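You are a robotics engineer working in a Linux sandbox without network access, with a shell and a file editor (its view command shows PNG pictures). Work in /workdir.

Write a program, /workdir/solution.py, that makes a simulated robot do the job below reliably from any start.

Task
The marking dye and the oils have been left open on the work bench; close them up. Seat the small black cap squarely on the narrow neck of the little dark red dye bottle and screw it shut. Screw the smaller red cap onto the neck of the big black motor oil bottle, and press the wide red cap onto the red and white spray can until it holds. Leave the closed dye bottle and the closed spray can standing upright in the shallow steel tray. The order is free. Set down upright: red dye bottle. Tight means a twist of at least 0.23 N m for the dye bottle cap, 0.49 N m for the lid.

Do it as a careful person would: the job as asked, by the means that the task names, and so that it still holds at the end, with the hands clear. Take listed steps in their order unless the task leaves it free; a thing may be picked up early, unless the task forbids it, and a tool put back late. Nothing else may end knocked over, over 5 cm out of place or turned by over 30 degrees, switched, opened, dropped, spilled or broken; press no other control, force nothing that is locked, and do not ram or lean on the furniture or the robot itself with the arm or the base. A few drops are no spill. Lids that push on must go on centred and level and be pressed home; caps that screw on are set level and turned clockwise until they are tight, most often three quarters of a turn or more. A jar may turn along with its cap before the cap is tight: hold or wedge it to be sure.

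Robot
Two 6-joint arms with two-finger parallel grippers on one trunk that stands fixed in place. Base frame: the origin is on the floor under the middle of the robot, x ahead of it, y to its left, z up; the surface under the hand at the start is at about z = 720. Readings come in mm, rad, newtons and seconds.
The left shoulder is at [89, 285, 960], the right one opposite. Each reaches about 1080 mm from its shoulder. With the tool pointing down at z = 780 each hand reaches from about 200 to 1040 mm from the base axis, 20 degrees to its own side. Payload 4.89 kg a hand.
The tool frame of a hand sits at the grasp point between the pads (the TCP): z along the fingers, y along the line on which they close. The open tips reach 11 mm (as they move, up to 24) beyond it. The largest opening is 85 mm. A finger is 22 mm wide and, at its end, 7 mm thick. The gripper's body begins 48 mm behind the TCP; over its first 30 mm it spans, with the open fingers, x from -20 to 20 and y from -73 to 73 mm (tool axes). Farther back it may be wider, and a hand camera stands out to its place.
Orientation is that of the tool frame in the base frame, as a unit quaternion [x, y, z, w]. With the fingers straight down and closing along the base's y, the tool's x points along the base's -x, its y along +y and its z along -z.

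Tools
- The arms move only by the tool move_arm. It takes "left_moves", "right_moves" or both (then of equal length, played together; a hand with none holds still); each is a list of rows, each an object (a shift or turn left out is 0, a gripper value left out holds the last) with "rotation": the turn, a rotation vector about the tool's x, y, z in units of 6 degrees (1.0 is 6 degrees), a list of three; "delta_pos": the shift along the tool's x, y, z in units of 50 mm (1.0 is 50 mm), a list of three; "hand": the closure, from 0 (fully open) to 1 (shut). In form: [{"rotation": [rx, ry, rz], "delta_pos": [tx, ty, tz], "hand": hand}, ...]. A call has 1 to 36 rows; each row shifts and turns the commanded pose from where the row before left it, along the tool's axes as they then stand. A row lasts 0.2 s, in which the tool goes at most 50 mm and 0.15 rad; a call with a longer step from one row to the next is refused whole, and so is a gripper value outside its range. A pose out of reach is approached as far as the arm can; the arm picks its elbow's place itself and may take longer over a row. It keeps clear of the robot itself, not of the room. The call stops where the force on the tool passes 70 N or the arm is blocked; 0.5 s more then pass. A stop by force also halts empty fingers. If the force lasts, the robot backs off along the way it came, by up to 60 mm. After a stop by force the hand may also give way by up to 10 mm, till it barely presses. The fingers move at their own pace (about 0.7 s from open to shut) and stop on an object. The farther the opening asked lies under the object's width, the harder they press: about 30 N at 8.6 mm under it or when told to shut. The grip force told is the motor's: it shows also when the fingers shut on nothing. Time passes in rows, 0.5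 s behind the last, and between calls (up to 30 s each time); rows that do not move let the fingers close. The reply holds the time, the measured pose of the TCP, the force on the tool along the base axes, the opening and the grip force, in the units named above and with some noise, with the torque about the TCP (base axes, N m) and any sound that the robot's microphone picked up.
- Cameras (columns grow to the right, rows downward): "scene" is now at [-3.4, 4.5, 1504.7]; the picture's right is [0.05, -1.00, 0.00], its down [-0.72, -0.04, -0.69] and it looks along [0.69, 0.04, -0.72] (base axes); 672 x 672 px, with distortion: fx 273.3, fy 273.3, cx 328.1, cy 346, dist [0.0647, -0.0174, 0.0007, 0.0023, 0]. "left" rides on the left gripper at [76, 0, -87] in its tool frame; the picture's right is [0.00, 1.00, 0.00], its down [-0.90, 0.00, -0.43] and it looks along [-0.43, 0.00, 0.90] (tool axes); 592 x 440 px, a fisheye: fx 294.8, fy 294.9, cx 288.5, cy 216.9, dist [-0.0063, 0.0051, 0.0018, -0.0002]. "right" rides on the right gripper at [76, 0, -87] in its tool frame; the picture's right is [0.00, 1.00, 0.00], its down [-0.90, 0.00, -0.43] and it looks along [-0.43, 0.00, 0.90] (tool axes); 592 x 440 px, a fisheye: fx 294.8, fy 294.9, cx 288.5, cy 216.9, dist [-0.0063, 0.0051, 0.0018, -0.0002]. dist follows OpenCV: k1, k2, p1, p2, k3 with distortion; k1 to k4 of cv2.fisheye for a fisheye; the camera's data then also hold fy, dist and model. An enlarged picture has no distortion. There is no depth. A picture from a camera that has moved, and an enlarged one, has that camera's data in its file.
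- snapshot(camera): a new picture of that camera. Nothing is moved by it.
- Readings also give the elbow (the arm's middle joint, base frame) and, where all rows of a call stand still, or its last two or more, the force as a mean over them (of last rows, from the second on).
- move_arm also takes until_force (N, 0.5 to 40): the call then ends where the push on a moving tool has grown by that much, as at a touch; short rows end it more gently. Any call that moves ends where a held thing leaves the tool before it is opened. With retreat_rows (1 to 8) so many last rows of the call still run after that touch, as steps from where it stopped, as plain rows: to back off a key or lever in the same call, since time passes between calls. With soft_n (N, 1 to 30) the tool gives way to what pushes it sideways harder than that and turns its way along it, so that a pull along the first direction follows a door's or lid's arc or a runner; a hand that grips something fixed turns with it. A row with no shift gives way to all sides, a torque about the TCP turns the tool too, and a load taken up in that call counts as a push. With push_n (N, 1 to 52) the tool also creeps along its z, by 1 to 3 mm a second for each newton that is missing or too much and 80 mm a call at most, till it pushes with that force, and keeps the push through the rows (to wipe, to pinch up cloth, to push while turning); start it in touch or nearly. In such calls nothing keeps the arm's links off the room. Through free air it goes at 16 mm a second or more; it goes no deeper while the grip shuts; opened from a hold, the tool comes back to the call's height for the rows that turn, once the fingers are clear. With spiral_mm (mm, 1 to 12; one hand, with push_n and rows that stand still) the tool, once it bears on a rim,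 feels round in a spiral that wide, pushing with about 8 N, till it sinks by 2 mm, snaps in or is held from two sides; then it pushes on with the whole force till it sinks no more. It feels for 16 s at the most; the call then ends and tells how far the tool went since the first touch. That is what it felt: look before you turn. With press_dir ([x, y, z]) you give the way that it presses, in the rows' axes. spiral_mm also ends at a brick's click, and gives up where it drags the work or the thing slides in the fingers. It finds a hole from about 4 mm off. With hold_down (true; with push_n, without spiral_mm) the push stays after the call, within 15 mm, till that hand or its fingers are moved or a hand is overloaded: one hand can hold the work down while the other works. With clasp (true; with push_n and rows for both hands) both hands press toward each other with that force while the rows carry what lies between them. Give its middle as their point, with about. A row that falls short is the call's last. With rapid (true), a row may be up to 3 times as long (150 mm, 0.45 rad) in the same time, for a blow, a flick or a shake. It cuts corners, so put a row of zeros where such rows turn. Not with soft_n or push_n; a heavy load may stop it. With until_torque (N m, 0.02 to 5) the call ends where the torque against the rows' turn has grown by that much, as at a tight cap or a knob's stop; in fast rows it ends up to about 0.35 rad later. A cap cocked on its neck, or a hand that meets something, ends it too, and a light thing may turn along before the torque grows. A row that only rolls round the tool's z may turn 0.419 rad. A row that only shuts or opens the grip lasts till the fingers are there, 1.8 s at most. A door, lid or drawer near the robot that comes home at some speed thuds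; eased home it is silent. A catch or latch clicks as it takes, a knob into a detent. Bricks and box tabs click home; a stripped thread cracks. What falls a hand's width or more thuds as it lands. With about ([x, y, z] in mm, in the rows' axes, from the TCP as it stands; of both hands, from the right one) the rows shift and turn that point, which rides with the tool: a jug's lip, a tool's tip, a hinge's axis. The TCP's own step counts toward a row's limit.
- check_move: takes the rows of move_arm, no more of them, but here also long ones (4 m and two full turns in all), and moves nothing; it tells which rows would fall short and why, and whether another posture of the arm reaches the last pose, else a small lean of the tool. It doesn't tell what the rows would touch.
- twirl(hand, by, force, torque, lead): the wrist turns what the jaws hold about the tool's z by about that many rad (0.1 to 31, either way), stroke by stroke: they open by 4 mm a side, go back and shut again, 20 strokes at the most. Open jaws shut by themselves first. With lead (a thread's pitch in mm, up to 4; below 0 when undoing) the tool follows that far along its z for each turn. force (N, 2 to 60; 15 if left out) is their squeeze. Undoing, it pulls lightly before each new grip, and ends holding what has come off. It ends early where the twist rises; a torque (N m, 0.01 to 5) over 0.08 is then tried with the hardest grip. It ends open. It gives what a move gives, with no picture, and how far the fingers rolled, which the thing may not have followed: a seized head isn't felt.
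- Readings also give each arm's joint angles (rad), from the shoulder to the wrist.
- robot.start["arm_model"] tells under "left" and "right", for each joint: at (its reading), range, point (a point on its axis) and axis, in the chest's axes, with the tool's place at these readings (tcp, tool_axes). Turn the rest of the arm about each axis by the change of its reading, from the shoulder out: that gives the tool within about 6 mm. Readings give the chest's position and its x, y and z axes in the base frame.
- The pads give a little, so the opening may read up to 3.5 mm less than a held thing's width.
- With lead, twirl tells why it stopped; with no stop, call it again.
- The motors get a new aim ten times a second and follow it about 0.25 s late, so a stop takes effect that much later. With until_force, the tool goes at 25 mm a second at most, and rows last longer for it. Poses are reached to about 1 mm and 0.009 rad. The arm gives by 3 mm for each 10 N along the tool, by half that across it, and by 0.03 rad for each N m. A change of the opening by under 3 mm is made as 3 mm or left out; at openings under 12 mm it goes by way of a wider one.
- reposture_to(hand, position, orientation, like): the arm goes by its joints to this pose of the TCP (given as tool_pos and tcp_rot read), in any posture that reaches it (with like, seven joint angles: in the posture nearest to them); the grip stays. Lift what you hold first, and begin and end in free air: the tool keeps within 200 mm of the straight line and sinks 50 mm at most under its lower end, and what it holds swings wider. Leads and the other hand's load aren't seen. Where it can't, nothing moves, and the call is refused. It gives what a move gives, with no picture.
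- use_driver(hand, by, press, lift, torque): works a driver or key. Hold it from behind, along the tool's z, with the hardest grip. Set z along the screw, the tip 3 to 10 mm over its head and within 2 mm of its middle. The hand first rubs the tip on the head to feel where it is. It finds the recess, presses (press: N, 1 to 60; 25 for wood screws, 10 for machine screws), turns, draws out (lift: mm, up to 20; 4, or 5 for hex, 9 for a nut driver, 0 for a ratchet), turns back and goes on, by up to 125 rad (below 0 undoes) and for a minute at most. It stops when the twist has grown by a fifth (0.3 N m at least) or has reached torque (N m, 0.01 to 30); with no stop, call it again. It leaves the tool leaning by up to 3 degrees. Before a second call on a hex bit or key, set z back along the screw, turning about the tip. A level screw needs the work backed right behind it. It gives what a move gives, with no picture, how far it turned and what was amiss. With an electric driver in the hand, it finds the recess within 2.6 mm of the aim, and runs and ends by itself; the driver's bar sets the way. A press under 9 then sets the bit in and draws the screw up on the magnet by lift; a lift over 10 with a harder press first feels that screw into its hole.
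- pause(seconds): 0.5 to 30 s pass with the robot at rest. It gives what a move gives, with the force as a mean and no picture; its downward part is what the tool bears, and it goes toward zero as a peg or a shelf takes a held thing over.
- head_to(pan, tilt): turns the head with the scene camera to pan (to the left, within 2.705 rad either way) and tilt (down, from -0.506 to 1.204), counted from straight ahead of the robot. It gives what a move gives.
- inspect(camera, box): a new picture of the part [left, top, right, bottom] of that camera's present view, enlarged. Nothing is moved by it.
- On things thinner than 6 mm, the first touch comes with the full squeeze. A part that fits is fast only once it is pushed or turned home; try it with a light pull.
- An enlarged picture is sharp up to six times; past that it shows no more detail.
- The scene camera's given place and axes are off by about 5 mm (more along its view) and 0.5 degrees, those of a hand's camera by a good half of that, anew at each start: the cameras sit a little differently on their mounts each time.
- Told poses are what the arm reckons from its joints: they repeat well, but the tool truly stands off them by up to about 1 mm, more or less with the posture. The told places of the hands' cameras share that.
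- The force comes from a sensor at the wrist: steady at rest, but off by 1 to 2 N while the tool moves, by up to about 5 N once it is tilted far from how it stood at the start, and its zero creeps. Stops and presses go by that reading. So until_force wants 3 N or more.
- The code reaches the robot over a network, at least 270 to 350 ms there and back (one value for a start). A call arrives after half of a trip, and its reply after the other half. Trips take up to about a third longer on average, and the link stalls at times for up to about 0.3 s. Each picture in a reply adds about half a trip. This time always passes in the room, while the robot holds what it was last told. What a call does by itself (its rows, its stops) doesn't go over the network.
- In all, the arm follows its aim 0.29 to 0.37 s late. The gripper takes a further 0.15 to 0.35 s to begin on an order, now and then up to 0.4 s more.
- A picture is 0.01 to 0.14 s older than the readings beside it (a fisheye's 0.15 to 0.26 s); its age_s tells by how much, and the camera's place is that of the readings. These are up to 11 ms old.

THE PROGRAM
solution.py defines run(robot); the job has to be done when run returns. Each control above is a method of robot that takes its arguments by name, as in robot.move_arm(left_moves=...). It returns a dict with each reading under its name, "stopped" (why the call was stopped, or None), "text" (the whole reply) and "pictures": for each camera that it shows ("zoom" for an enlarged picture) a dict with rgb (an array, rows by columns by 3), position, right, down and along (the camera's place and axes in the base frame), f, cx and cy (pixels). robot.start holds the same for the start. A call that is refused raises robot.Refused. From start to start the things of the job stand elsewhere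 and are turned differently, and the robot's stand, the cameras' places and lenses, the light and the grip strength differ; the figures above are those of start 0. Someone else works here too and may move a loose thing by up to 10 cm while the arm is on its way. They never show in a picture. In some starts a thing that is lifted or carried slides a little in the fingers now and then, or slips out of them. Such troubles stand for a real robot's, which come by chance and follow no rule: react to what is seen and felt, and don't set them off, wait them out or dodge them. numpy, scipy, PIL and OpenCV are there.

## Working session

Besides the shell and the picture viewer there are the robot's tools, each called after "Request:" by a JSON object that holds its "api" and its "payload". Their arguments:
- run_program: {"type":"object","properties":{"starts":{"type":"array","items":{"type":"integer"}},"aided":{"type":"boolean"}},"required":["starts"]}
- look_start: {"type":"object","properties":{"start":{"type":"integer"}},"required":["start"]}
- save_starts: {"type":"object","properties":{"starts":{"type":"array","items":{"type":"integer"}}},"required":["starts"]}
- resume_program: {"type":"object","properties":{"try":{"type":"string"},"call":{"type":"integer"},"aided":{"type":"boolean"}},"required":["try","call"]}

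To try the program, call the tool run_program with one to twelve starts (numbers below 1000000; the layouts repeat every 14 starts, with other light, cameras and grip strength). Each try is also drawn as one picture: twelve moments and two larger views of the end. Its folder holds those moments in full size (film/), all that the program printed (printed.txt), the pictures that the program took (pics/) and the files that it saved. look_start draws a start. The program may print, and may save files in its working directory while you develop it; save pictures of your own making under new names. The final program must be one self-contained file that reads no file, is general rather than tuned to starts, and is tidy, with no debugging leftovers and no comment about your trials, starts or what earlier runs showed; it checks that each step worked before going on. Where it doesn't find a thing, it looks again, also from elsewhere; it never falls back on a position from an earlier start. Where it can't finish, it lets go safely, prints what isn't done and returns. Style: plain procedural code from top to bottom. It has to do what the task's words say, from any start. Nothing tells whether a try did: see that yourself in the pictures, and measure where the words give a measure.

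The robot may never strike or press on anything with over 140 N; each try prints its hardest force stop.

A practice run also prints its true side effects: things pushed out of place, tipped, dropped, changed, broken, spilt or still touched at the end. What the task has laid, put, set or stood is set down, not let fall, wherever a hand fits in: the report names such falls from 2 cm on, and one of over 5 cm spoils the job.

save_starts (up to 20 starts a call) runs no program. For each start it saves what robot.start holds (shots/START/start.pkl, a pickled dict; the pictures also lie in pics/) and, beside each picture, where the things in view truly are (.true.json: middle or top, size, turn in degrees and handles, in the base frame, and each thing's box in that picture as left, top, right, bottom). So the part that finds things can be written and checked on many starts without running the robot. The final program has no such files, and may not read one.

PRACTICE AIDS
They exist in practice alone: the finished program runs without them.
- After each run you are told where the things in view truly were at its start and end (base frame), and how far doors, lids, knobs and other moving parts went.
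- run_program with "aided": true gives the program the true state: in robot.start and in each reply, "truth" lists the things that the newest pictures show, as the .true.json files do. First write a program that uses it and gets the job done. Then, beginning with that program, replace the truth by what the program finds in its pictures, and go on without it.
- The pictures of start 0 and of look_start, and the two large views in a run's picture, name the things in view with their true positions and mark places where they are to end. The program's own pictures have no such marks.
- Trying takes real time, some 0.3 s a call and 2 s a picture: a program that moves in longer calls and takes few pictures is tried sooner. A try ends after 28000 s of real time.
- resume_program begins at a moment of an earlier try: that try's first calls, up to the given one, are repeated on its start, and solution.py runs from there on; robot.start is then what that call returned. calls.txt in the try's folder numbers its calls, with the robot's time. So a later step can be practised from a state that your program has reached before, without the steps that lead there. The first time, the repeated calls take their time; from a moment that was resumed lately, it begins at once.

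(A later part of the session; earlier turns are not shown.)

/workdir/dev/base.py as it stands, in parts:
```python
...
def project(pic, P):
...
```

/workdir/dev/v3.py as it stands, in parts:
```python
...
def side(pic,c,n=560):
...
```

```bash
cd /workdir
cat > dev/p1.py <<'EOF'
exec(open('dev/base.py').read())
import json
def smp(pic,P):
    uv=project(pic,np.array(P,float)).astype(np.float32)
    return cv2.remap(pic['rgb'].astype(np.float32),uv[None,:,0],uv[None,:,1],cv2.INTER_LINEAR)[0]
for s in range(0,34):
    d=pickle.load(open(f'shots/{s}/start.pkl','rb')); pic=d['pictures']['scene']
    th={t['name']:t for t in json.load(open(f'shots/{s}/pics/000_scene.true.json'))['things']}
    g=np.mgrid[300:600:10,-400:150:10].reshape(2,-1).T
    c=smp(pic,np.c_[g,np.full(len(g),720)]); l=c.sum(1); t=np.median(c[l>np.median(l)],0)
    o=[]
    for n,dz in (('marking dye bottle',0),('motor oil bottle',70),('steel parts tray',-8)):
        P=np.array(th[n]['centre'])+[0,0,dz]+np.random.randn(30,3)*6
        o.append(np.median(smp(pic,P),0)/t)
    print(s,t,*o,th['marking dye bottle']['centre'][:2])
EOF
python3 dev/p1.py
```

```text
0 [155.28 142.   122.39] [0.34 0.23 0.23] [0.19 0.19 0.21] [0.61 0.64 0.72] [514.0, 305.0]
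1 [141.34 126.2  111.88] [0.38 0.27 0.28] [0.19 0.19 0.21] [0.82 0.85 0.95] [332.0, 238.0]
2 [156.62 144.47 123.53] [0.4  0.27 0.29] [0.2  0.2  0.23] [0.9  0.94 1.02] [335.0, 273.0]
3 [159.93 157.61 145.  ] [0.42 0.3  0.32] [0.18 0.18 0.21] [0.56 0.58 0.65] [293.0, 103.0]
4 [162.   156.94 144.65] [0.34 0.24 0.26] [0.13 0.13 0.14] [0.75 0.78 0.86] [380.0, 252.0]
5 [134.26 124.31 107.5 ] [0.35 0.23 0.24] [0.26 0.27 0.29] [0.59 0.61 0.69] [352.0, 244.0]
6 [152.34 145.8  133.33] [0.3  0.19 0.2 ] [0.17 0.18 0.19] [0.8  0.85 0.94] [268.0, 288.0]
7 [190.56 188.36 173.75] [0.31 0.21 0.22] [0.2  0.21 0.23] [0.75 0.78 0.85] [264.0, 204.0]
8 [140.95 131.15 116.16] [0.33 0.21 0.22] [0.31 0.32 0.36] [0.59 0.63 0.7 ] [312.0, 133.0]
9 [193.17 195.11 186.11] [0.31 0.2  0.21] [0.25 0.26 0.29] [0.69 0.73 0.8 ] [388.0, 215.0]
10 [161.56 148.95 131.44] [0.42 0.3  0.31] [0.25 0.25 0.27] [0.47 0.48 0.52] [293.0, 159.0]
11 [121.68 115.5   99.44] [0.34 0.22 0.24] [0.19 0.2  0.22] [0.65 0.67 0.74] [464.0, 227.0]
12 [155.98 149.52 139.94] [0.36 0.27 0.29] [0.15 0.15 0.17] [0.74 0.77 0.84] [318.0, 268.0]
13 [187.94 184.86 172.19] [0.38 0.28 0.3 ] [0.21 0.21 0.24] [0.61 0.63 0.67] [263.0, 187.0]
14 [150.74 140.15 120.36] [0.42 0.3  0.33] [0.21 0.2  0.23] [0.55 0.58 0.65] [514.0, 305.0]
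15 [122.22 110.53  92.79] [0.49 0.36 0.39] [0.14 0.14 0.15] [0.96 1.01 1.11] [332.0, 238.0]
16 [130.95 121.02 105.83] [0.45 0.33 0.37] [0.19 0.21 0.22] [0.74 0.78 0.91] [335.0, 273.0]
17 [158.34 147.8  126.4 ] [0.43 0.32 0.34] [0.19 0.18 0.2 ] [0.6  0.62 0.67] [293.0, 103.0]
18 [186.28 180.19 158.25] [0.28 0.18 0.19] [0.16 0.16 0.18] [0.69 0.73 0.8 ] [380.0, 252.0]
19 [149.29 137.21 112.41] [0.31 0.2  0.2 ] [0.25 0.25 0.29] [0.54 0.57 0.62] [352.0, 244.0]
20 [141.3  134.35 112.19] [0.45 0.31 0.32] [0.03 0.03 0.04] [0.76 0.8  0.89] [268.0, 288.0]
21 [146.8  147.3  131.54] [0.4  0.29 0.31] [0.17 0.18 0.2 ] [0.56 0.57 0.64] [264.0, 204.0]
22 [123.45 117.09 103.55] [0.48 0.36 0.38] [0.24 0.24 0.27] [0.61 0.64 0.71] [312.0, 133.0]
23 [161.55 146.81 126.81] [0.37 0.26 0.27] [0.19 0.18 0.2 ] [0.6  0.61 0.68] [388.0, 215.0]
24 [133.6  123.85 104.78] [0.44 0.33 0.33] [0.12 0.12 0.12] [0.75 0.78 0.84] [293.0, 159.0]
25 [140.04 134.2  119.15] [0.31 0.2  0.21] [0.26 0.27 0.3 ] [0.57 0.59 0.67] [464.0, 227.0]
26 [166.18 166.12 153.05] [0.43 0.32 0.34] [0.04 0.04 0.04] [0.56 0.59 0.65] [318.0, 268.0]
27 [194.25 190.75 170.3 ] [0.27 0.17 0.18] [0.25 0.25 0.29] [0.53 0.55 0.61] [263.0, 187.0]
28 [131.28 121.36 104.68] [0.4  0.27 0.28] [0.19 0.19 0.2 ] [0.62 0.66 0.73] [514.0, 305.0]
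29 [132.61 126.41 111.94] [0.43 0.32 0.33] [0.15 0.16 0.16] [0.8  0.85 0.94] [332.0, 238.0]
30 [144.67 131.71 113.02] [0.39 0.27 0.29] [0.25 0.25 0.28] [0.62 0.68 0.77] [335.0, 273.0]
31 [154.27 150.85 131.11] [0.45 0.34 0.36] [0.16 0.17 0.17] [0.53 0.57 0.62] [293.0, 103.0]
32 [174.95 176.29 161.02] [0.34 0.22 0.24] [0.21 0.22 0.23] [0.54 0.56 0.63] [380.0, 252.0]
33 [148.28 142.01 126.91] [0.48 0.35 0.37] [0.19 0.18 0.21] [0.8  0.84 0.9 ] [352.0, 244.0]
```

```bash
cd /workdir; cat > dev/vis0.py <<'EOF'
import cv2
import numpy as np
from scipy import ndimage

BENCH = 720.0
UP = np.array([0.0, 0.0, 1.0])
# level sections (height, half length, half width, corner radius)
def rounds(*rings):
    return [(z, r, r, r) for z, r in rings]
SHAPES = {
    'dye cap': rounds((0, 14), (13, 14), (14, 13)),
    'oil cap': rounds((0, 20), (20.5, 20), (22, 18.5)),
    'can cap': rounds((0, 33), (43, 33), (46, 30)),
    'dye': rounds((0, 26), (3, 28), (99, 28), (112, 23), (125, 12)),
    'can': rounds((0, 33), (125, 33), (138, 26), (146, 16)),
    'oil': [(0, 55, 26, 12), (5, 58.5, 29, 14), (160, 58.5, 29, 14), (180, 48, 26, 16), (200, 17, 17, 17)],
    'tray': [(0, 108, 68, 6), (22, 110, 70, 6)],
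}
def unit(v):
    return v / np.maximum(np.linalg.norm(v, axis=-1, keepdims=True), 1e-9)

def project(pic, points):
    d = points - pic['position']
    depth = np.maximum(d @ pic['along'], 1.0)
    return pic['cx'] + pic['f'] * (d @ pic['right']) / depth, pic['cy'] + pic['f'] * (d @ pic['down']) / depth

def sample(pic, image, points):
    u, v = project(pic, points)
    flat = [c.reshape(-1, c.shape[-1]).astype(np.float32) for c in (u, v)]
    return cv2.remap(image, *flat, cv2.INTER_LINEAR, borderValue=np.nan).reshape(u.shape)

def ramp(x, low, high):
    return np.clip((x - low) / (high - low), 0, 1).astype(np.float32)

def colour_maps(rgb):
    image = cv2.GaussianBlur(rgb.astype(np.float32), (0, 0), 1.0)
    pixels = image[::6, ::6].reshape(-1, 3)
    order = np.argsort(pixels.min(axis=1))
    bench = np.median(pixels[order[int(0.7 * len(order)):int(0.95 * len(order))]], axis=0)
    r, g, b = np.moveaxis(image / bench, 2, 0)
    light = (r + g + b) / 3
    tint = (r - g) / (r + g + 0.1)
    red = ramp(r - g, 0.22, 0.4) * ramp(b / (g + 0.02), 0.7, 0.85).clip(ramp(tint, 0.3, 0.4), 1)
    maroon = ramp(tint, 0.04, 0.12) * ramp(r, 0.8, 0.6) * (1 - red)
    return {'light': light.astype(np.float32), 'red': red, 'maroon': maroon,
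            'black': ramp(light, 0.62, 0.3) * ramp(tint, 0.14, 0.06),
            'steel': np.maximum(ramp((b - r) / (b + r + 0.1), 0.0, 0.045), ramp(light, 0.6, 0.4))}

def section(z, a, b, r, yaw=0.0, count=32):
    t = (np.arange(count) + 0.5) * 2 * np.pi / count
    x = np.sign(np.cos(t)) * (a - r) + r * np.cos(t)
    y = np.sign(np.sin(t)) * (b - r) + r * np.sin(t)
    c, s = np.cos(np.radians(yaw)), np.sin(np.radians(yaw))
    return np.stack([c * x - s * y, s * x + c * y, np.full(count, BENCH + z)], axis=1)

def outline(pic, shape, place, count=48):
    foot = np.array([place[0], place[1], 0.0])
    corners = np.vstack([section(*s, place[2]) for s in shape])
    rays = corners + foot - pic['position']
    view = unit(rays.mean(axis=0))
    across = unit(np.cross(view, pic['down']))
    axes = np.stack([across, np.cross(view, across)])
    flat = (rays @ axes.T) / (rays @ view)[:, None]
    loop = cv2.convexHull((1000 * flat).astype(np.float32), returnPoints=False)[:, 0]
    loop = np.append(loop, loop[0])
    steps = np.diff(flat[loop], axis=0)
    run = np.append(0, np.cumsum(np.linalg.norm(steps, axis=1)))
    at = (np.arange(count) + 0.5) * run[-1] / count
    points = np.stack([np.interp(at, run, corners[loop, k]) for k in range(3)], axis=1)
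    along = unit(steps[np.searchsorted(run, at) - 1])
    return points, np.stack([along[:, 1], -along[:, 0]], axis=1) @ axes

COLOURS = {'dye cap': 'black', 'oil cap': 'red', 'can cap': 'red', 'dye': 'maroon', 'oil': 'black', 'tray': 'steel'}

def likeness(pic, name, place, shifts, gap):
    maps = pic['maps']
    points, out = outline(pic, SHAPES[name], place)
    feet = np.c_[shifts + place[:2], np.zeros(len(shifts))][:, None]
    def read(colour, where):
        return sample(pic, maps[colour], feet + where)
    def mean(values):
        return np.nan_to_num(values).mean(axis=1)
    inner, outer = points - gap * out, points + gap * out
    core = (points[::3] + points.mean(axis=0)) / 2
    if name == 'can':
        facing = unit((pic['position'] - feet[0, 0]) * [1, 1, 0])
        band = section(5, 32, 32, 32)
        band = band[band @ facing > 12]
        edge = ramp(np.abs(read('light', inner) - read('light', outer)), 0.03, 0.25)
        dome = section(135, 24, 24, 24, count=12)
        below = band + 12 * facing - 5 * UP
        return (mean(read('red', band) - read('red', below)) + mean(edge) + mean(read('steel', dome))) / 3 - mean(read('red', dome))
    colour = COLOURS[name]
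    score = mean(read(colour, inner) - read(colour, outer))
    if name == 'oil':
        return score
    return 0.7 * score + 0.3 * mean(read(colour, core)) * np.sign(score)

def grid(reach, step):
    line = np.arange(-reach, reach + step / 2, step)
    return np.stack(np.meshgrid(line, line), axis=-1).reshape(-1, 2)

def best_shift(pic, name, place, reach, step, turns):
    shifts = grid(reach, step)
    found = []
    for turn in turns:
        scores = likeness(pic, name, place + [0, 0, turn], shifts, max(step, 2.0))
        k = np.argmax(scores)
        found.append((scores[k], place + np.append(shifts[k], turn)))
    return max(found, key=lambda f: f[0])

def search(pic, name, zone, top=1):
    step = 4 if 'cap' in name else 6
    oblong = name in ('oil', 'tray')
    turns = range(0, 180, 12) if oblong else [0]
    seeds = [best_shift(pic, name, np.array([x, y, 0.0]), 48, step, turns)
             for x in np.arange(zone[0] + 48, zone[1] + 48, 96) for y in np.arange(zone[2] + 48, zone[3] + 48, 96)]
    seeds.sort(key=lambda s: -s[0])
    found = []
    for _, place in seeds[:6]:
        for reach, step, turn in ((9, 3, 4), (3, 1, 1.5)):
            score, place = best_shift(pic, name, place, reach, step, turn * np.arange(-2, 3) if oblong else [0])
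        found.append((score, place))
    found.sort(key=lambda s: -s[0])
    return found
EOF
cat > dev/t1.py <<'EOF'
import pickle, json, sys, time
exec(open('dev/base.py').read()); rawproject=project
exec(open('dev/vis0.py').read())
def fake(pic,P,half,n=672):
    u,v=rawproject(pic,np.array(P,float))[0]
    f=pic['f']*n/(2*half)
    d=np.array(P)-pic['position']; a,b=d@pic['right']/(d@pic['along']),d@pic['down']/(d@pic['along'])
    z={k:pic[k] for k in ('position','right','down','along')}; z.update(f=f,cx=n/2-f*a,cy=n/2-f*b)
    U,V=np.meshgrid(np.arange(n),np.arange(n))
    Q=z['position']+500*(z['along']+((U-z['cx'])/f)[...,None]*z['right']+((V-z['cy'])/f)[...,None]*z['down'])
    uv=rawproject(pic,Q.reshape(-1,3)).reshape(n,n,2).astype(np.float32)
    z['rgb']=cv2.remap(pic['rgb'],uv[...,0],uv[...,1],cv2.INTER_CUBIC); z['maps']=colour_maps(z['rgb']); return z
N={'dye':'marking dye bottle','oil':'motor oil bottle','can':'penetrating oil can','tray':'steel parts tray'}
for s in range(int(sys.argv[1]),int(sys.argv[2])):
    d=pickle.load(open(f'shots/{s}/start.pkl','rb')); pic=d['pictures']['scene']
    th={t['name']:t for t in json.load(open(f'shots/{s}/pics/000_scene.true.json'))['things']}
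    z=fake(pic,[430,-20,760],pic['f']*0.58); zt=fake(pic,[850,180,720],pic['f']*0.25)
    o='%2d'%s; t0=time.time()
    for n in SHAPES:
        F=search(zt,n,(620,1050,0,380)) if n=='tray' else search(z,n,(150,680,-480,400))
        sc,p=F[0]; sec=max([f[0] for f in F if np.linalg.norm(f[1][:2]-p[:2])>30]+[0])
        if n in N:
            t=th[N[n]]; e=p[:2]-t['centre'][:2]
            o+=' |%s %.2f/%.2f e%4.0f%4.0f'%(n,sc,sec,*e)+(' %3.0f'%((p[2]-t['yaw']+90)%180-90) if n in('oil','tray') else '')
        else: o+=' |%.2f/%.2f %3.0f %4.0f'%(sc,sec,*p[:2])
    print(o,'%.1fs'%(time.time()-t0))
EOF
python3 dev/t1.py 0 34
```

```text
 0 |0.55/0.53 463  154 |0.95/0.51 433   53 |0.70/0.24 443  -86 |dye 0.83/0.21 e  -9   6 |can 0.49/0.47 e 108 568 |oil 0.38/0.23 e  -7   5  -4 |tray 0.53/0.53 e-201  24  90 1.9s
 1 |0.56/0.56 230  150 |0.63/0.55 198   50 |0.61/0.19 209  -88 |dye 0.73/0.22 e   1   6 |can 0.53/0.51 e   4 169 |oil 0.36/0.29 e   2   7   1 |tray 0.58/0.50 e   1  10   0 1.9s
 2 |0.55/0.55 688 -158 |0.62/0.53 236   53 |0.64/0.19 245  -86 |dye 0.67/0.17 e   3   6 |can 0.50/0.49 e  62 196 |oil 0.32/0.24 e   3   5   0 |tray 0.52/0.46 e   3  -3  -2 1.9s
 3 |0.71/0.51 223   95 |0.66/0.54 192   -6 |0.64/0.21 204 -147 |dye 0.81/0.28 e   0  -5 |can 0.53/0.52 e  98 154 |oil 0.30/0.22 e  -5  -3  13 |tray 0.63/0.54 e   4   0   0 1.9s
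 4 |0.61/0.53 290  105 |0.67/0.53 260    6 |0.67/0.20 270 -133 |dye 0.82/0.39 e  -2   7 |can 0.50/0.49 e-123 123 |oil 0.30/0.29 e-227 -62  -8 |tray 0.54/0.50 e  -4  11   0 1.8s
 5 |0.69/0.54 329  167 |0.89/0.50 299   66 |0.81/0.23 309  -75 |dye 0.84/0.19 e   3  18 |can 0.53/0.53 e  36 458 |oil 0.33/0.17 e  12  15  56 |tray 0.45/0.42 e 165  66   1 1.8s
 6 |0.65/0.54 248  162 |0.64/0.55 223   63 |0.65/0.20 226  -77 |dye 0.82/0.14 e   0  13 |can 0.55/0.51 e -69 148 |oil 0.32/0.24 e  -9   8 -10 |tray 0.55/0.49 e  -9   9  -1 1.8s
 7 |0.74/0.56 374  151 |0.81/0.52 345   49 |0.75/0.23 355  -94 |dye 0.91/0.17 e   5   3 |can 0.53/0.52 e -19 121 |oil 0.42/0.28 e   7  -4   8 |tray 0.62/0.60 e  20   3   0 1.7s
 8 |0.76/0.51 254  159 |0.72/0.53 223   57 |0.71/0.22 233  -86 |dye 0.89/0.14 e  11   9 |can 0.54/0.51 e  67 160 |oil 0.33/0.25 e  12   4  -9 |tray 0.71/0.46 e  26   7  -1 1.7s
 9 |0.60/0.57 318  105 |0.70/0.53 289    5 |0.65/0.22 299 -135 |dye 0.71/0.51 e  11   6 |can 0.51/0.51 e 218 151 |oil 0.40/0.28 e  19   6 -40 |tray 0.58/0.46 e  16  10   0 1.7s
10 |0.55/0.54 319   55 |0.76/0.52 289  -45 |0.71/0.22 299 -185 |dye 0.90/0.40 e   4   5 |can 0.58/0.54 e-103 317 |oil 0.35/0.19 e   7   2  -0 |tray 0.48/0.48 e-114 172  -1 1.7s
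11 |0.52/0.52 382  149 |0.96/0.52 350   47 |0.80/0.24 360  -92 |dye 0.81/0.31 e   3  -3 |can 0.53/0.51 e   3  -1 |oil 0.38/0.27 e   5   1  -1 |tray 0.54/0.43 e   4  -6  -1 1.7s
12 |0.58/0.54 331  187 |0.81/0.51 302   85 |0.81/0.22 313  -58 |dye 0.81/0.11 e   2  -7 |can 0.59/0.53 e   8 -15 |oil 0.36/0.30 e   5 -11   8 |tray 0.68/0.49 e  13  -9  -1 1.8s
13 |0.51/0.48 570  105 |0.79/0.52 305   44 |0.72/0.22 314  -96 |dye 0.61/0.10 e   7  -3 |can 0.57/0.53 e  10  -4 |oil 0.36/0.27 e   8   0   2 |tray 0.47/0.41 e  15   1  -0 1.9s
14 |0.57/0.52 469  148 |0.93/0.52 439   48 |0.67/0.24 449  -91 |dye 0.82/0.18 e  -2  -1 |can 0.47/0.47 e  89 551 |oil 0.37/0.23 e  -2   0  -4 |tray 0.62/0.58 e-196  16  88 1.9s
15 |0.72/0.52 230  146 |0.60/0.57 206   47 |0.62/0.18 207  -93 |dye 0.86/0.13 e   1   0 |can 0.56/0.54 e  -1   1 |oil 0.38/0.28 e   0   4   1 |tray 0.50/0.46 e 264  31  88 1.7s
16 |0.65/0.57 267  149 |0.64/0.54 236   50 |0.66/0.19 246  -88 |dye 0.74/0.18 e   1  -2 |can 0.50/0.49 e  62 194 |oil 0.34/0.24 e   3   3   0 |tray 0.56/0.49 e  -2  -6  -2 1.7s
17 |0.78/0.57 228   99 |0.58/0.58 196    0 |0.58/0.22 205 -137 |dye 0.84/0.32 e   3  -2 |can 0.55/0.49 e  98 160 |oil 0.27/0.25 e   3  -1  14 |tray 0.50/0.48 e  -4  -1   0 1.7s
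18 |0.51/0.49 161 -374 |0.69/0.53 270    1 |0.66/0.21 279 -138 |dye 0.70/0.32 e   8   3 |can 0.49/0.47 e -21 150 |oil 0.29/0.26 e   9   5   0 |tray 0.46/0.46 e-195 136  -1 1.6s
19 |0.75/0.49 335  154 |0.81/0.52 305   53 |0.76/0.22 314  -88 |dye 0.89/0.30 e   9   6 |can 0.53/0.46 e  26 388 |oil 0.39/0.16 e   9   0   2 |tray 0.43/0.42 e  64 -28 -90 1.7s
20 |0.74/0.53 246  151 |0.62/0.56 223   51 |0.67/0.19 226  -89 |dye 0.82/0.15 e  -4   2 |can 0.55/0.54 e -70 137 |oil 0.31/0.27 e -11  -1 -12 |tray 0.53/0.48 e   0   6   1 1.6s
21 |0.70/0.55 365  147 |0.93/0.51 335   47 |0.73/0.24 344  -93 |dye 0.83/0.18 e  -2  -2 |can 0.57/0.52 e -30 122 |oil 0.33/0.22 e  -3  -5   7 |tray 0.58/0.53 e   0  -3   0 1.7s
22 |0.83/0.52 249  144 |0.62/0.54 217   43 |0.68/0.19 229  -95 |dye 0.85/0.26 e   3  -5 |can 0.59/0.54 e   7  -5 |oil 0.31/0.22 e   5  -2  -7 |tray 0.56/0.43 e   2  -5   0 1.7s
23 |0.48/0.47 316   90 |0.73/0.52 285  -11 |0.66/0.22 295 -150 |dye 0.74/0.44 e   6 -10 |can 0.49/0.49 e 215 135 |oil 0.36/0.17 e  14 -10 -38 |tray 0.53/0.48 e  10  -2   0 1.7s
24 |0.58/0.54 697 -252 |0.80/0.51 279  -49 |0.75/0.21 288 -191 |dye 0.96/0.35 e  -5   4 |can 0.56/0.54 e-112 319 |oil 0.36/0.19 e  -4   2   2 |tray 0.49/0.47 e-182 167  -1 1.7s
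25 |0.61/0.51 384  152 |0.96/0.51 353   51 |0.84/0.25 360  -90 |dye 0.87/0.30 e  11   2 |can 0.56/0.51 e   1  -1 |oil 0.38/0.26 e   8   1  -3 |tray 0.68/0.45 e  17  -6  -1 1.7s
26 |0.51/0.50 325  190 |0.84/0.49 292   90 |0.80/0.22 300  -49 |dye 0.66/0.09 e  -7  -4 |can 0.54/0.54 e -14 167 |oil 0.31/0.25 e  -7  -7  10 |tray 0.47/0.45 e 161 122  78 1.7s
27 |0.53/0.52 341  159 |0.73/0.53 307   59 |0.62/0.22 313  -80 |dye 0.59/0.14 e  10  13 |can 0.53/0.52 e -28 174 |oil 0.38/0.26 e  10   6  -4 |tray 0.46/0.43 e-250  91  -4 2.0s
28 |0.63/0.53 471  149 |0.95/0.52 442   49 |0.66/0.24 451  -89 |dye 0.89/0.19 e  -1  -1 |can 0.48/0.47 e 114 564 |oil 0.35/0.24 e   0   1  -4 |tray 0.62/0.55 e-196  17  88 2.2s
29 |0.60/0.57 225  147 |0.61/0.56 201   49 |0.61/0.20 202  -92 |dye 0.72/0.19 e  -2   2 |can 0.53/0.52 e  -1 164 |oil 0.39/0.28 e  -1   0  32 |tray 0.56/0.51 e  -6   0   0 2.2s
30 |0.64/0.48 275  147 |0.65/0.53 243   46 |0.70/0.20 254  -96 |dye 0.76/0.16 e  10   0 |can 0.49/0.48 e  70 190 |oil 0.35/0.23 e  12  -6   2 |tray 0.63/0.39 e  20   0   1 1.9s
31 |0.70/0.51 222   93 |0.62/0.55 190   -7 |0.62/0.20 201 -147 |dye 0.81/0.27 e  -2  -7 |can 0.53/0.49 e  94 152 |oil 0.26/0.23 e  -5  -8  12 |tray 0.54/0.50 e 230  25  68 1.9s
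32 |0.65/0.49 298  103 |0.73/0.52 269    2 |0.70/0.22 279 -139 |dye 0.84/0.46 e   4   5 |can 0.49/0.48 e -23 150 |oil 0.32/0.26 e   5   1  11 |tray 0.45/0.45 e-249 -12  90 1.9s
33 |0.63/0.51 325  151 |0.88/0.52 295   51 |0.75/0.23 303  -88 |dye 0.79/0.21 e  -1   1 |can 0.54/0.53 e  12 386 |oil 0.36/0.18 e  -3  -4   1 |tray 0.53/0.44 e  -1   0  -0 2.0s
```

```bash
cd /workdir; mkdir -p src; cat > src/a_head.py <<'EOF'
"""Cap the dye bottle, the motor oil bottle and the spray can; stand the dye bottle and the can in the tray.

Lengths are in mm and angles in degrees, in the base frame. A hand's pose is (x, y, z, yaw, tilt): at
yaw 0 and tilt 0 the fingers point down with the camera on the robot's side, and a positive tilt swings
the fingers toward the camera's side. A thing's place is (x, y, yaw) on the bench.
"""
import cv2
import numpy as np
from scipy import optimize, spatial
from scipy.spatial.transform import Rotation

BENCH = 720.0
UP = np.array([0.0, 0.0, 1.0])
SIDE = {'left': 1.0, 'right': -1.0}
OTHER = {'left': 'right', 'right': 'left'}
PARKED = {'left': (480.0, 360.0, 1150.0, 0.0, 0.0), 'right': (480.0, -380.0, 1150.0, 0.0, 0.0)}
CAMERA_ON_TOOL = np.array([76.0, 0.0, -87.0])
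CAMERA_AXES = np.array([[0.0, 1.0, 0.0], [-0.902, 0.0, -0.431], [-0.431, 0.0, 0.902]])

# Shapes as level sections: (height, half length, half width, corner radius).
SHAPES = {
    'dye cap': [(z, r, r, r) for z, r in ((0, 14), (13, 14), (14, 13))],
    'oil cap': [(z, r, r, r) for z, r in ((0, 20), (20.5, 20), (22, 18.5))],
    'can cap': [(z, r, r, r) for z, r in ((0, 33), (43, 33), (46, 30))],
    'dye': [(z, r, r, r) for z, r in ((0, 26), (3, 28), (99, 28), (112, 23), (125, 12))],
    'can': [(z, r, r, r) for z, r in ((0, 33), (125, 33), (138, 26), (146, 16))],
    'oil': [(0, 55, 26, 12), (5, 58.5, 29, 14), (160, 58.5, 29, 14), (180, 48, 26, 16), (200, 17, 17, 17)],
    'tray': [(0, 108, 68, 6), (22, 110, 70, 6)],
}
# The room that each thing takes, with its cap on, as upright prisms in the same form.
BULK = {
    'dye cap': [(14, 14, 14, 14)], 'oil cap': [(22, 20, 20, 20)], 'can cap': [(46, 33, 33, 33)],
    'dye': [(108, 28, 28, 28), (121, 21, 21, 21), (147, 14, 14, 14)],
    'can': [(172, 33, 33, 33)],
    'oil': [(175, 58.5, 29, 14), (195, 45, 26, 16), (232, 20, 20, 20)],
    'tray': [(22, 110, 70, 6)],
}

state = {}
EOF
cat > src/b_arm.py <<'EOF'


# ---------------------------------------------------------------- the arms and the room around them

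def unit(v):
    return v / np.maximum(np.linalg.norm(v, axis=-1, keepdims=True), 1e-9)


def wrapped(angle, period=360.0):
    return (angle + period / 2) % period - period / 2


def tool_axes(poses):
    """The tool's x, y and z axes, as the columns of a matrix for each pose."""
    yaw, tilt = np.radians(poses[..., 3]), np.radians(poses[..., 4])[..., None]
    ahead = np.stack([-np.cos(yaw), -np.sin(yaw), 0 * yaw], axis=-1)
    x = ahead * np.cos(tilt) + UP * np.sin(tilt)
    z = ahead * np.sin(tilt) - UP * np.cos(tilt)
    return np.stack([x, np.cross(z, x), z], axis=-1)


def moved(pose, x=0.0, y=0.0, z=0.0, yaw=0.0, ahead=0.0):
    """The pose shifted along the base's axes and along the fingers, and turned about the vertical."""
    pose = np.asarray(pose, float)
    return pose + [x, y, z, yaw, 0.0] + np.append(ahead * tool_axes(pose)[:, 2], [0.0, 0.0])


def shoulder(hand):
    return np.array([60.0, 420.0 * SIDE[hand], 960.0])


def heading(hand, wrist):
    """The direction of the plane in which the arm bends, in rad."""
    reach = wrist - shoulder(hand)
    span = np.maximum(np.hypot(reach[..., 0], reach[..., 1]), 134.0)
    return np.arctan2(reach[..., 1], reach[..., 0]) + SIDE[hand] * np.arcsin(134.0 / span)


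def tip_reach(opening):
    """How far the fingertips stand beyond the TCP."""
    return float(np.interp(opening, (14, 28, 40, 50, 66, 76, 85), (24.3, 23.8, 22.6, 21.0, 17.4, 14.4, 11.0)))


def hand_balls(opening):
    """Balls (x, y, z, radius) in the tool's axes that cover the fingers, and those that cover the rest."""
    tip, half = tip_reach(opening), opening / 2
    finger = [(7, half + 4, tip - 4, 4), (7, half + 4, tip - 14, 4), (6, half + 7, tip - 26, 7),
              (10, half + 7, tip - 42, 9), (8, half + 21, tip - 54, 10), (8, half / 2 + 41, tip - 75, 10),
              (8, half / 3 + 50, tip - 97, 10)]
    fingers = [(sx * x, sy * y, z, r) for x, y, z, r in finger for sx in (-1, 1) for sy in (-1, 1)]
    body = [(x, y, -58, 10) for x in (-10, 10) for y in (-12, 12)] + [(0, y, -82, 22) for y in (-18, 18)]
    body += [(29 * np.cos(a), 29 * np.sin(a), -112, 9) for a in np.arange(8) * np.pi / 4]
    body += [(-46, y, z, 11) for y in (-9, 9) for z in (-97, -116)] + [(82, 0, -102, 20), (52, 0, -118, 11)]
    body += [(0, 0, z, 40) for z in range(-140, -290, -28)]
    return np.array(fingers, float), np.array(body, float)


def arm_balls(hand, poses, opening):
    """Centres and radii of balls that cover hand and arm, fingers first, and whether each pose is in reach."""
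    axes = tool_axes(poses)
    wrist = poses[:, :3] - 242.0 * axes[:, :, 2]
    turn = heading(hand, wrist)
    out = np.stack([np.cos(turn), np.sin(turn), 0 * turn], axis=-1)
    inward = SIDE[hand] * np.cross(out, UP)
    hinge = np.cross(axes[:, :, 2], np.cross(UP, out))
    forearm_end = wrist - 100.0 * unit(hinge) - 134.0 * inward
    line = forearm_end - shoulder(hand)
    span = np.linalg.norm(line, axis=1)
    rise = np.arctan2(line[:, 2], (line * out).sum(axis=1))
    rise += np.arccos(np.clip((425.0 ** 2 + span ** 2 - 392.0 ** 2) / (850.0 * span), -1, 1))
    elbow = shoulder(hand) + 425.0 * (out * np.cos(rise)[:, None] + UP * np.sin(rise)[:, None])
    roll = np.degrees(np.arccos(np.clip(-(axes[:, :, 0] * unit(hinge)).sum(axis=1), -1, 1)))
    in_reach = (span > 170) & (span < 806) & (np.linalg.norm(hinge, axis=1) > 0.3) & (roll < 168)
    in_reach &= np.abs(poses[:, 3] - np.degrees(turn)) < 180
    links = [(shoulder(hand) + 138 * inward, elbow + 138 * inward, 62, 9), (elbow, forearm_end, 50, 9),
             (forearm_end - 20 * inward, forearm_end + 150 * inward, 44, 5),
             (forearm_end + 134 * inward - 20 * unit(hinge), wrist, 44, 4),
             (shoulder(hand) + 0 * inward, shoulder(hand) + 150 * inward, 66, 4)]
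    balls = np.vstack(hand_balls(opening))
    centres = [poses[:, None, :3] + balls[:, :3] @ axes.transpose(0, 2, 1)]
    centres += [np.linspace(a, b, count, axis=1) for a, b, _, count in links]
    radii = np.concatenate([balls[:, 3]] + [np.full(count, r) for _, _, r, count in links])
    return np.concatenate(centres, axis=1), radii, in_reach


def in_plan(points, place):
    """The points' x and y in the axes of a thing at that place."""
    c, s = np.cos(np.radians(place[2])), np.sin(np.radians(place[2]))
    return (points[..., :2] - place[:2]) @ np.array([[c, -s], [s, c]])


def prism_distance(points, place, prism):
    height, length, width, corner = prism
    over = np.abs(in_plan(points, place)) - [length - corner, width - corner]
    beside = np.linalg.norm(np.maximum(over, 0), axis=-1) + np.minimum(over.max(axis=-1), 0) - corner
    above = points[..., 2] - BENCH - height
    return np.hypot(np.maximum(beside, 0), np.maximum(above, 0)) + np.minimum(np.maximum(beside, above), 0)


def clearance(hand, poses, opening, touching=(), load=(), other_pose=None):
    """The least gap at each pose between the arm, with its load, and all else; -1000 where out of reach.

    The load is a list of balls in the tool's axes. The things named in touching do not count.
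    """
    poses = np.atleast_2d(np.asarray(poses, float))
    centres, radii, in_reach = arm_balls(hand, poses, opening)
    fingers, body = (len(balls) for balls in hand_balls(opening))
    x, y, z = np.moveaxis(centres, 2, 0)
    # The bench's low clutter, the cage wall with its shelves and hanging tools, the robot's own plate.
    gaps = [(z - radii - BENCH - np.where(y > -60, 30, 55))[:, fingers:], 625 - y - radii,
            np.maximum.reduce([720 - x, 450 - y, z - 1120]) - radii,
            np.maximum.reduce([720 - x, 385 - y, z - 960]) - radii,
            np.hypot(np.maximum(x - 162, 0), np.maximum(z - 798, 0)) - radii]
    own = np.linalg.norm(centres[:, :fingers + body - 4, None] - centres[:, None, -31:-13], axis=3)
    gaps.append((own - radii[:fingers + body - 4, None] - radii[-31:-13]).min(axis=2))
    gaps.append((np.linalg.norm(centres[:, :fingers + body] - centres[:, -1:], axis=2) - radii[:fingers + body] - 66))
    if len(load):
        load = np.asarray(load, float)
        carried = poses[:, None, :3] + load[:, :3] @ tool_axes(poses).transpose(0, 2, 1)
        centres, radii = np.concatenate([centres, carried], axis=1), np.append(radii, load[:, 3])
    for name, place in state['places'].items():
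        if name not in touching:
            gaps += [prism_distance(centres, place, prism) - radii for prism in BULK[name]]
    other = OTHER[hand]
    other_pose = pose_of(other) if other_pose is None else other_pose
    theirs, their_radii, _ = arm_balls(other, other_pose[None], reading(other, 'gripper_width'))
    between = spatial.distance.cdist(centres.reshape(-1, 3), theirs[0]) - their_radii
    gaps.append(between.min(axis=1).reshape(len(poses), -1) - radii)
    return np.where(in_reach, np.concatenate(gaps, axis=1).min(axis=1), -1000.0)
EOF
cat > src/c_move.py <<'EOF'


# ---------------------------------------------------------------- moving

def call(control, **arguments):
    reply = getattr(state['robot'], control)(**arguments)
    if 'left_tool_pos' in reply:
        state['reply'] = reply
    return reply


def reading(hand, what):
    return np.array(state['reply'][f'{hand}_{what}'], float)


def measured_axes(hand):
    return Rotation.from_quat(reading(hand, 'tcp_rot')).as_matrix()


def pose_of(hand):
    position, axes = reading(hand, 'tool_pos'), measured_axes(hand)
    middle = np.degrees(heading(hand, position - 242.0 * axes[:, 2]))
    yaw = middle + wrapped(np.degrees(np.arctan2(-axes[0, 1], axes[1, 1])) - middle)
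    return np.append(position, [yaw, np.degrees(np.arctan2(axes[2, 0], -axes[2, 2]))])


def path_through(corners, step=40.0, turn=7.5):
    """Poses along straight legs from corner to corner, one for each row, easing in and out of each leg."""
    poses = []
    for a, b in zip(corners, corners[1:]):
        change = np.asarray(b, float) - a
        rows = max(np.linalg.norm(change[:3]) / step, np.linalg.norm(change[3:]) / turn)
        count = int(np.ceil(rows)) + (2 if rows > 0.5 else 0)
        pace = np.minimum(1.0, (np.minimum(np.arange(count), np.arange(count)[::-1]) + 1) / 3)
        poses += [a + change * done for done in np.cumsum(pace) / pace.sum()]
    return np.array(poses or [corners[-1]], float)


def rows_along(hand, poses):
    position, axes = reading(hand, 'tool_pos'), measured_axes(hand)
    rows = []
    for pose, next_axes in zip(poses, tool_axes(poses)):
        turn = Rotation.from_matrix(axes.T @ next_axes).as_rotvec(degrees=True)
        rows.append({'rotation': (turn / 6).tolist(), 'delta_pos': (axes.T @ (pose[:3] - position) / 50).tolist()})
        position, axes = pose[:3], next_axes
    return rows


def play(hand, rows, **options):
    """Play the rows; return why they were stopped, or None."""
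    for first in range(0, len(rows), 36):
        reply = call('move_arm', **{f'{hand}_moves': rows[first:first + 36]}, **options)
        if 'out of reach' in reply['text']:
            raise RuntimeError(f'the {hand} hand could not get where it was sent')
        if reply['stopped']:
            return reply['stopped']
    return None


def glide(hand, *corners, step=40.0, turn=7.5):
    """Move through free air along straight legs."""
    stopped = play(hand, rows_along(hand, path_through([pose_of(hand), *corners], step, turn)))
    if stopped:
        raise RuntimeError(f'the {hand} hand was stopped: {stopped}')


def feel(hand, goal, force, step=4.0):
    """Move slowly toward the goal; return whether something was touched on the way."""
    return play(hand, rows_along(hand, path_through([pose_of(hand), goal], step)), until_force=force) is not None


def set_opening(hand, opening):
    play(hand, [{'hand': float(np.clip(1 - opening / 85, 0, 1))}])
    return float(reading(hand, 'gripper_width'))


def route(hand, goal, start=None, touching=(), load=()):
    """The lowest way to the goal that keeps clear of everything, as (gap, corners)."""
    start = pose_of(hand) if start is None else start
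    goal = np.asarray(goal, float)
    opening = float(reading(hand, 'gripper_width'))
    wanted = min(30.0, clearance(hand, [start, goal], opening, touching, load).min() - 3)
    ways = [[goal]]
    for height in (860, 930, 1000, 1060, 1120, 1180):
        up, over = (moved(end, z=max(0.0, height - end[2])) for end in (start, goal))
        ways += [[up, over, goal], [up, np.append(over[:3], up[3:]), over, goal],
                 [up, np.append(up[:3], over[3:]), over, goal],
                 [up, np.append(up[:4], 0.0), np.append(over[:4], 0.0), over, goal]]
    best = (-np.inf, [goal])
    for corners in ways:
        gap = clearance(hand, path_through([start, *corners], 20.0, 6.0), opening, touching, load).min()
        if gap > best[0]:
            best = (gap, corners)
        if gap >= wanted > -500:
            break
    return best


def travel(hand, goal, touching=(), load=(), step=40.0):
    gap, corners = route(hand, goal, None, touching, load)
    here = clearance(hand, pose_of(hand), float(reading(hand, 'gripper_width')), touching, load)[0]
    if gap < min(0.0, here - 3):
        raise RuntimeError(f'there is no clear way for the {hand} hand')
    glide(hand, *corners, step=step)


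def park(hand):
    if np.abs(pose_of(hand) - PARKED[hand]).max() > 5:
        travel(hand, PARKED[hand])
EOF
cat > dev/e7.py <<'EOF'
import pickle
def look(camera, point, half):
    lens = state['robot'].start['pictures'][camera]
    if camera == 'scene':
        position, axes = state['scene']
    else:
        position = reading(camera, 'tool_pos') + measured_axes(camera) @ CAMERA_ON_TOOL
        axes = CAMERA_AXES @ measured_axes(camera).T
    ray = axes @ (np.asarray(point, float) - position)
    off = np.hypot(ray[0], ray[1]) + 1e-9
    spread = np.arctan2(off, ray[2]) if lens['model'] == 'fisheye' else off / ray[2]
    half = min(half * lens['f'], min(lens['rgb'].shape[:2]) / 2)
    u, v = np.clip([lens['cx'], lens['cy']] + lens['f'] * spread * ray[:2] / off, half, np.array(lens['rgb'].shape[1::-1]) - half)
    r = call('inspect', camera=camera, box=[int(u - half), int(v - half), int(u + half), int(v + half)])
    pic = dict(r['pictures']['zoom']); pic['truth'] = r.get('truth')
    for t in r.get('truth', []):
        k = {28: 'dye cap', 40: 'oil cap', 56: 'dye', 117: 'oil', 220: 'tray'}.get(round(t.get('size', [0])[0])) if t['name'] in ('lid','dye bottle cap','marking dye bottle','motor oil bottle','steel parts tray') else None
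        if t['name'] == 'penetrating oil can': k = 'can'
        if t['name'] == 'lid' and t['size'][0] > 60: k = 'can cap'
        if k: state['places'][k] = np.array([*t['centre'][:2], t['yaw']])
    pic['places'] = dict(state['places'])
    if camera != 'scene': pic['tool'] = (reading(camera, 'tool_pos'), measured_axes(camera))
    return pic
def run(robot):
    state.update(robot=robot, reply=robot.start, places={})
    out = {}
    park('right'); park('left')
    call('head_to', pan=0.0, tilt=0.95)
    p = call('snapshot', camera='scene')['pictures']['scene']
    state['scene'] = (p['position'], np.array([p['right'], p['down'], p['along']]))
    out['zone'] = look('scene', (430, -20, 760), 0.58)
    out['tray'] = look('scene', (850, 180, 720), 0.25)
    look('scene', (280, 0, 720), 0.3)
    for hand, c in (('left', (500, 120)), ('right', (420, -300))):
        out[hand] = []
        for dx, z, yaw in ((0, 1020, -85), (0, 1020, 85), (-50, 1020, 0), (90, 1020, 0)):
            travel(hand, (c[0] + dx, c[1], z, yaw, 0))
            out[hand].append(look(hand, (c[0], c[1], 720), 0.5))
        if hand == 'left':
            t = state['places']['tray']
            travel(hand, (min(t[0]-60,830), t[1], 1000, 0, -15)); out['tray_hand'] = look(hand, (t[0], t[1], 730), 0.45)
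            park(hand)
    for n, top in (('can', 162), ('oil', 223), ('dye', 139)):
        t = state['places'][n]
        travel('right', (t[0], t[1], 1030, 20, 0)); out[n+'_wide'] = look('right', (t[0], t[1], 740), 0.6)
        g = np.array([t[0], t[1], 720+top+75, 20, 0])
        if clearance('right', g, 85)[0] < 5: g[3] = -60
        if clearance('right', g, 85)[0] < 5: continue
        travel('right', g); out[n+'_obl'] = look('right', (t[0], t[1], 720+top-10), 0.27)
        g[:2] += 60*np.array([np.cos(np.radians(g[3])), np.sin(np.radians(g[3]))])
        if clearance('right', g, 85)[0] < 5: continue
        travel('right', g); out[n+'_nad'] = look('right', (t[0], t[1], 720+top-10), 0.27)
    print(list(state['places']))
    pickle.dump(out, open('p.pkl', 'wb'))
EOF
cat src/a_head.py src/b_arm.py src/c_move.py dev/e7.py > solution.py
cat > dev/t2.py <<'EOF'
exec(open('solution.py').read())
np.set_printoptions(precision=1,suppress=True,linewidth=200)
import time
for s in range(14):
    d=pickle.load(open(f'shots/{s}/start.pkl','rb'))
    state.update(reply=d,places={})
    o=[]
    for h in ('right','left'):
        p=pose_of(h); c,r,ok=arm_balls(h,p[None],85)
        t=time.time(); g,cs=route(h,PARKED[h])
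        o+= [np.round(c[0,-31+8]-d[h+'_elbow']),np.round(c[0,-22]-d[h+'_elbow']),round(clearance(h,p,85)[0]),round(g),len(cs)]
    print(s,*o)
EOF
python3 dev/t2.py
```

```text
0 [-13. 130.  -0.] [ 1. -7. -0.] 93 93 1 [  27. -128.    0.] [-2.  6.  0.] 31 37 1
1 [-34. 127.  -0.] [ 2. -6. -0.] 93 93 1 [  45. -123.    1.] [-2.  7.  1.] 0 3 1
2 [-34. 127.   0.] [ 2. -6.  0.] 93 93 1 [  21. -129.   -1.] [-1.  7. -1.] 68 69 1
3 [ 25. 128.  -0.] [-2. -7. -0.] 93 93 1 [ -31. -127.   -0.] [ 2.  7. -0.] 93 87 1
4 [ 21. 129.   0.] [-1. -7.  0.] 93 93 1 [  -5. -132.   -0.] [-0.  6. -0.] 93 87 1
5 [-31. 127.  -0.] [ 1. -7. -0.] 93 93 1 [ -13. -130.   -0.] [ 0.  7. -0.] 93 87 1
6 [-60. 117.   0.] [ 3. -6.  0.] 93 93 1 [   9. -130.    0.] [-1.  7.  0.] 93 87 1
7 [ 10. 131.   0.] [-0. -7.  0.] 93 93 1 [ -16. -130.    0.] [0. 7. 0.] 93 87 1
8 [ -6. 131.   0.] [ 1. -7.  0.] 93 93 1 [ -23. -129.   -0.] [ 2.  7. -0.] 93 87 1
9 [  3. 131.   1.] [ 0. -7.  1.] 93 93 1 [ -14. -130.    0.] [1. 7. 0.] 93 87 1
10 [ 30. 127.  -0.] [-2. -7. -0.] 93 93 1 [ -56. -118.    0.] [4. 6. 0.] 93 87 1
11 [-34. 126.  -0.] [ 2. -7. -0.] 93 93 1 [ -19. -129.   -0.] [ 1.  7. -0.] 93 87 1
12 [-48. 123.   0.] [ 2. -6.  0.] 93 93 1 [  34. -127.    0.] [-1.  7.  0.] 48 50 1
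13 [-21. 129.   0.] [ 2. -7.  0.] 93 93 1 [   3. -131.   -0.] [-0.  7. -0.] 93 87 1
```

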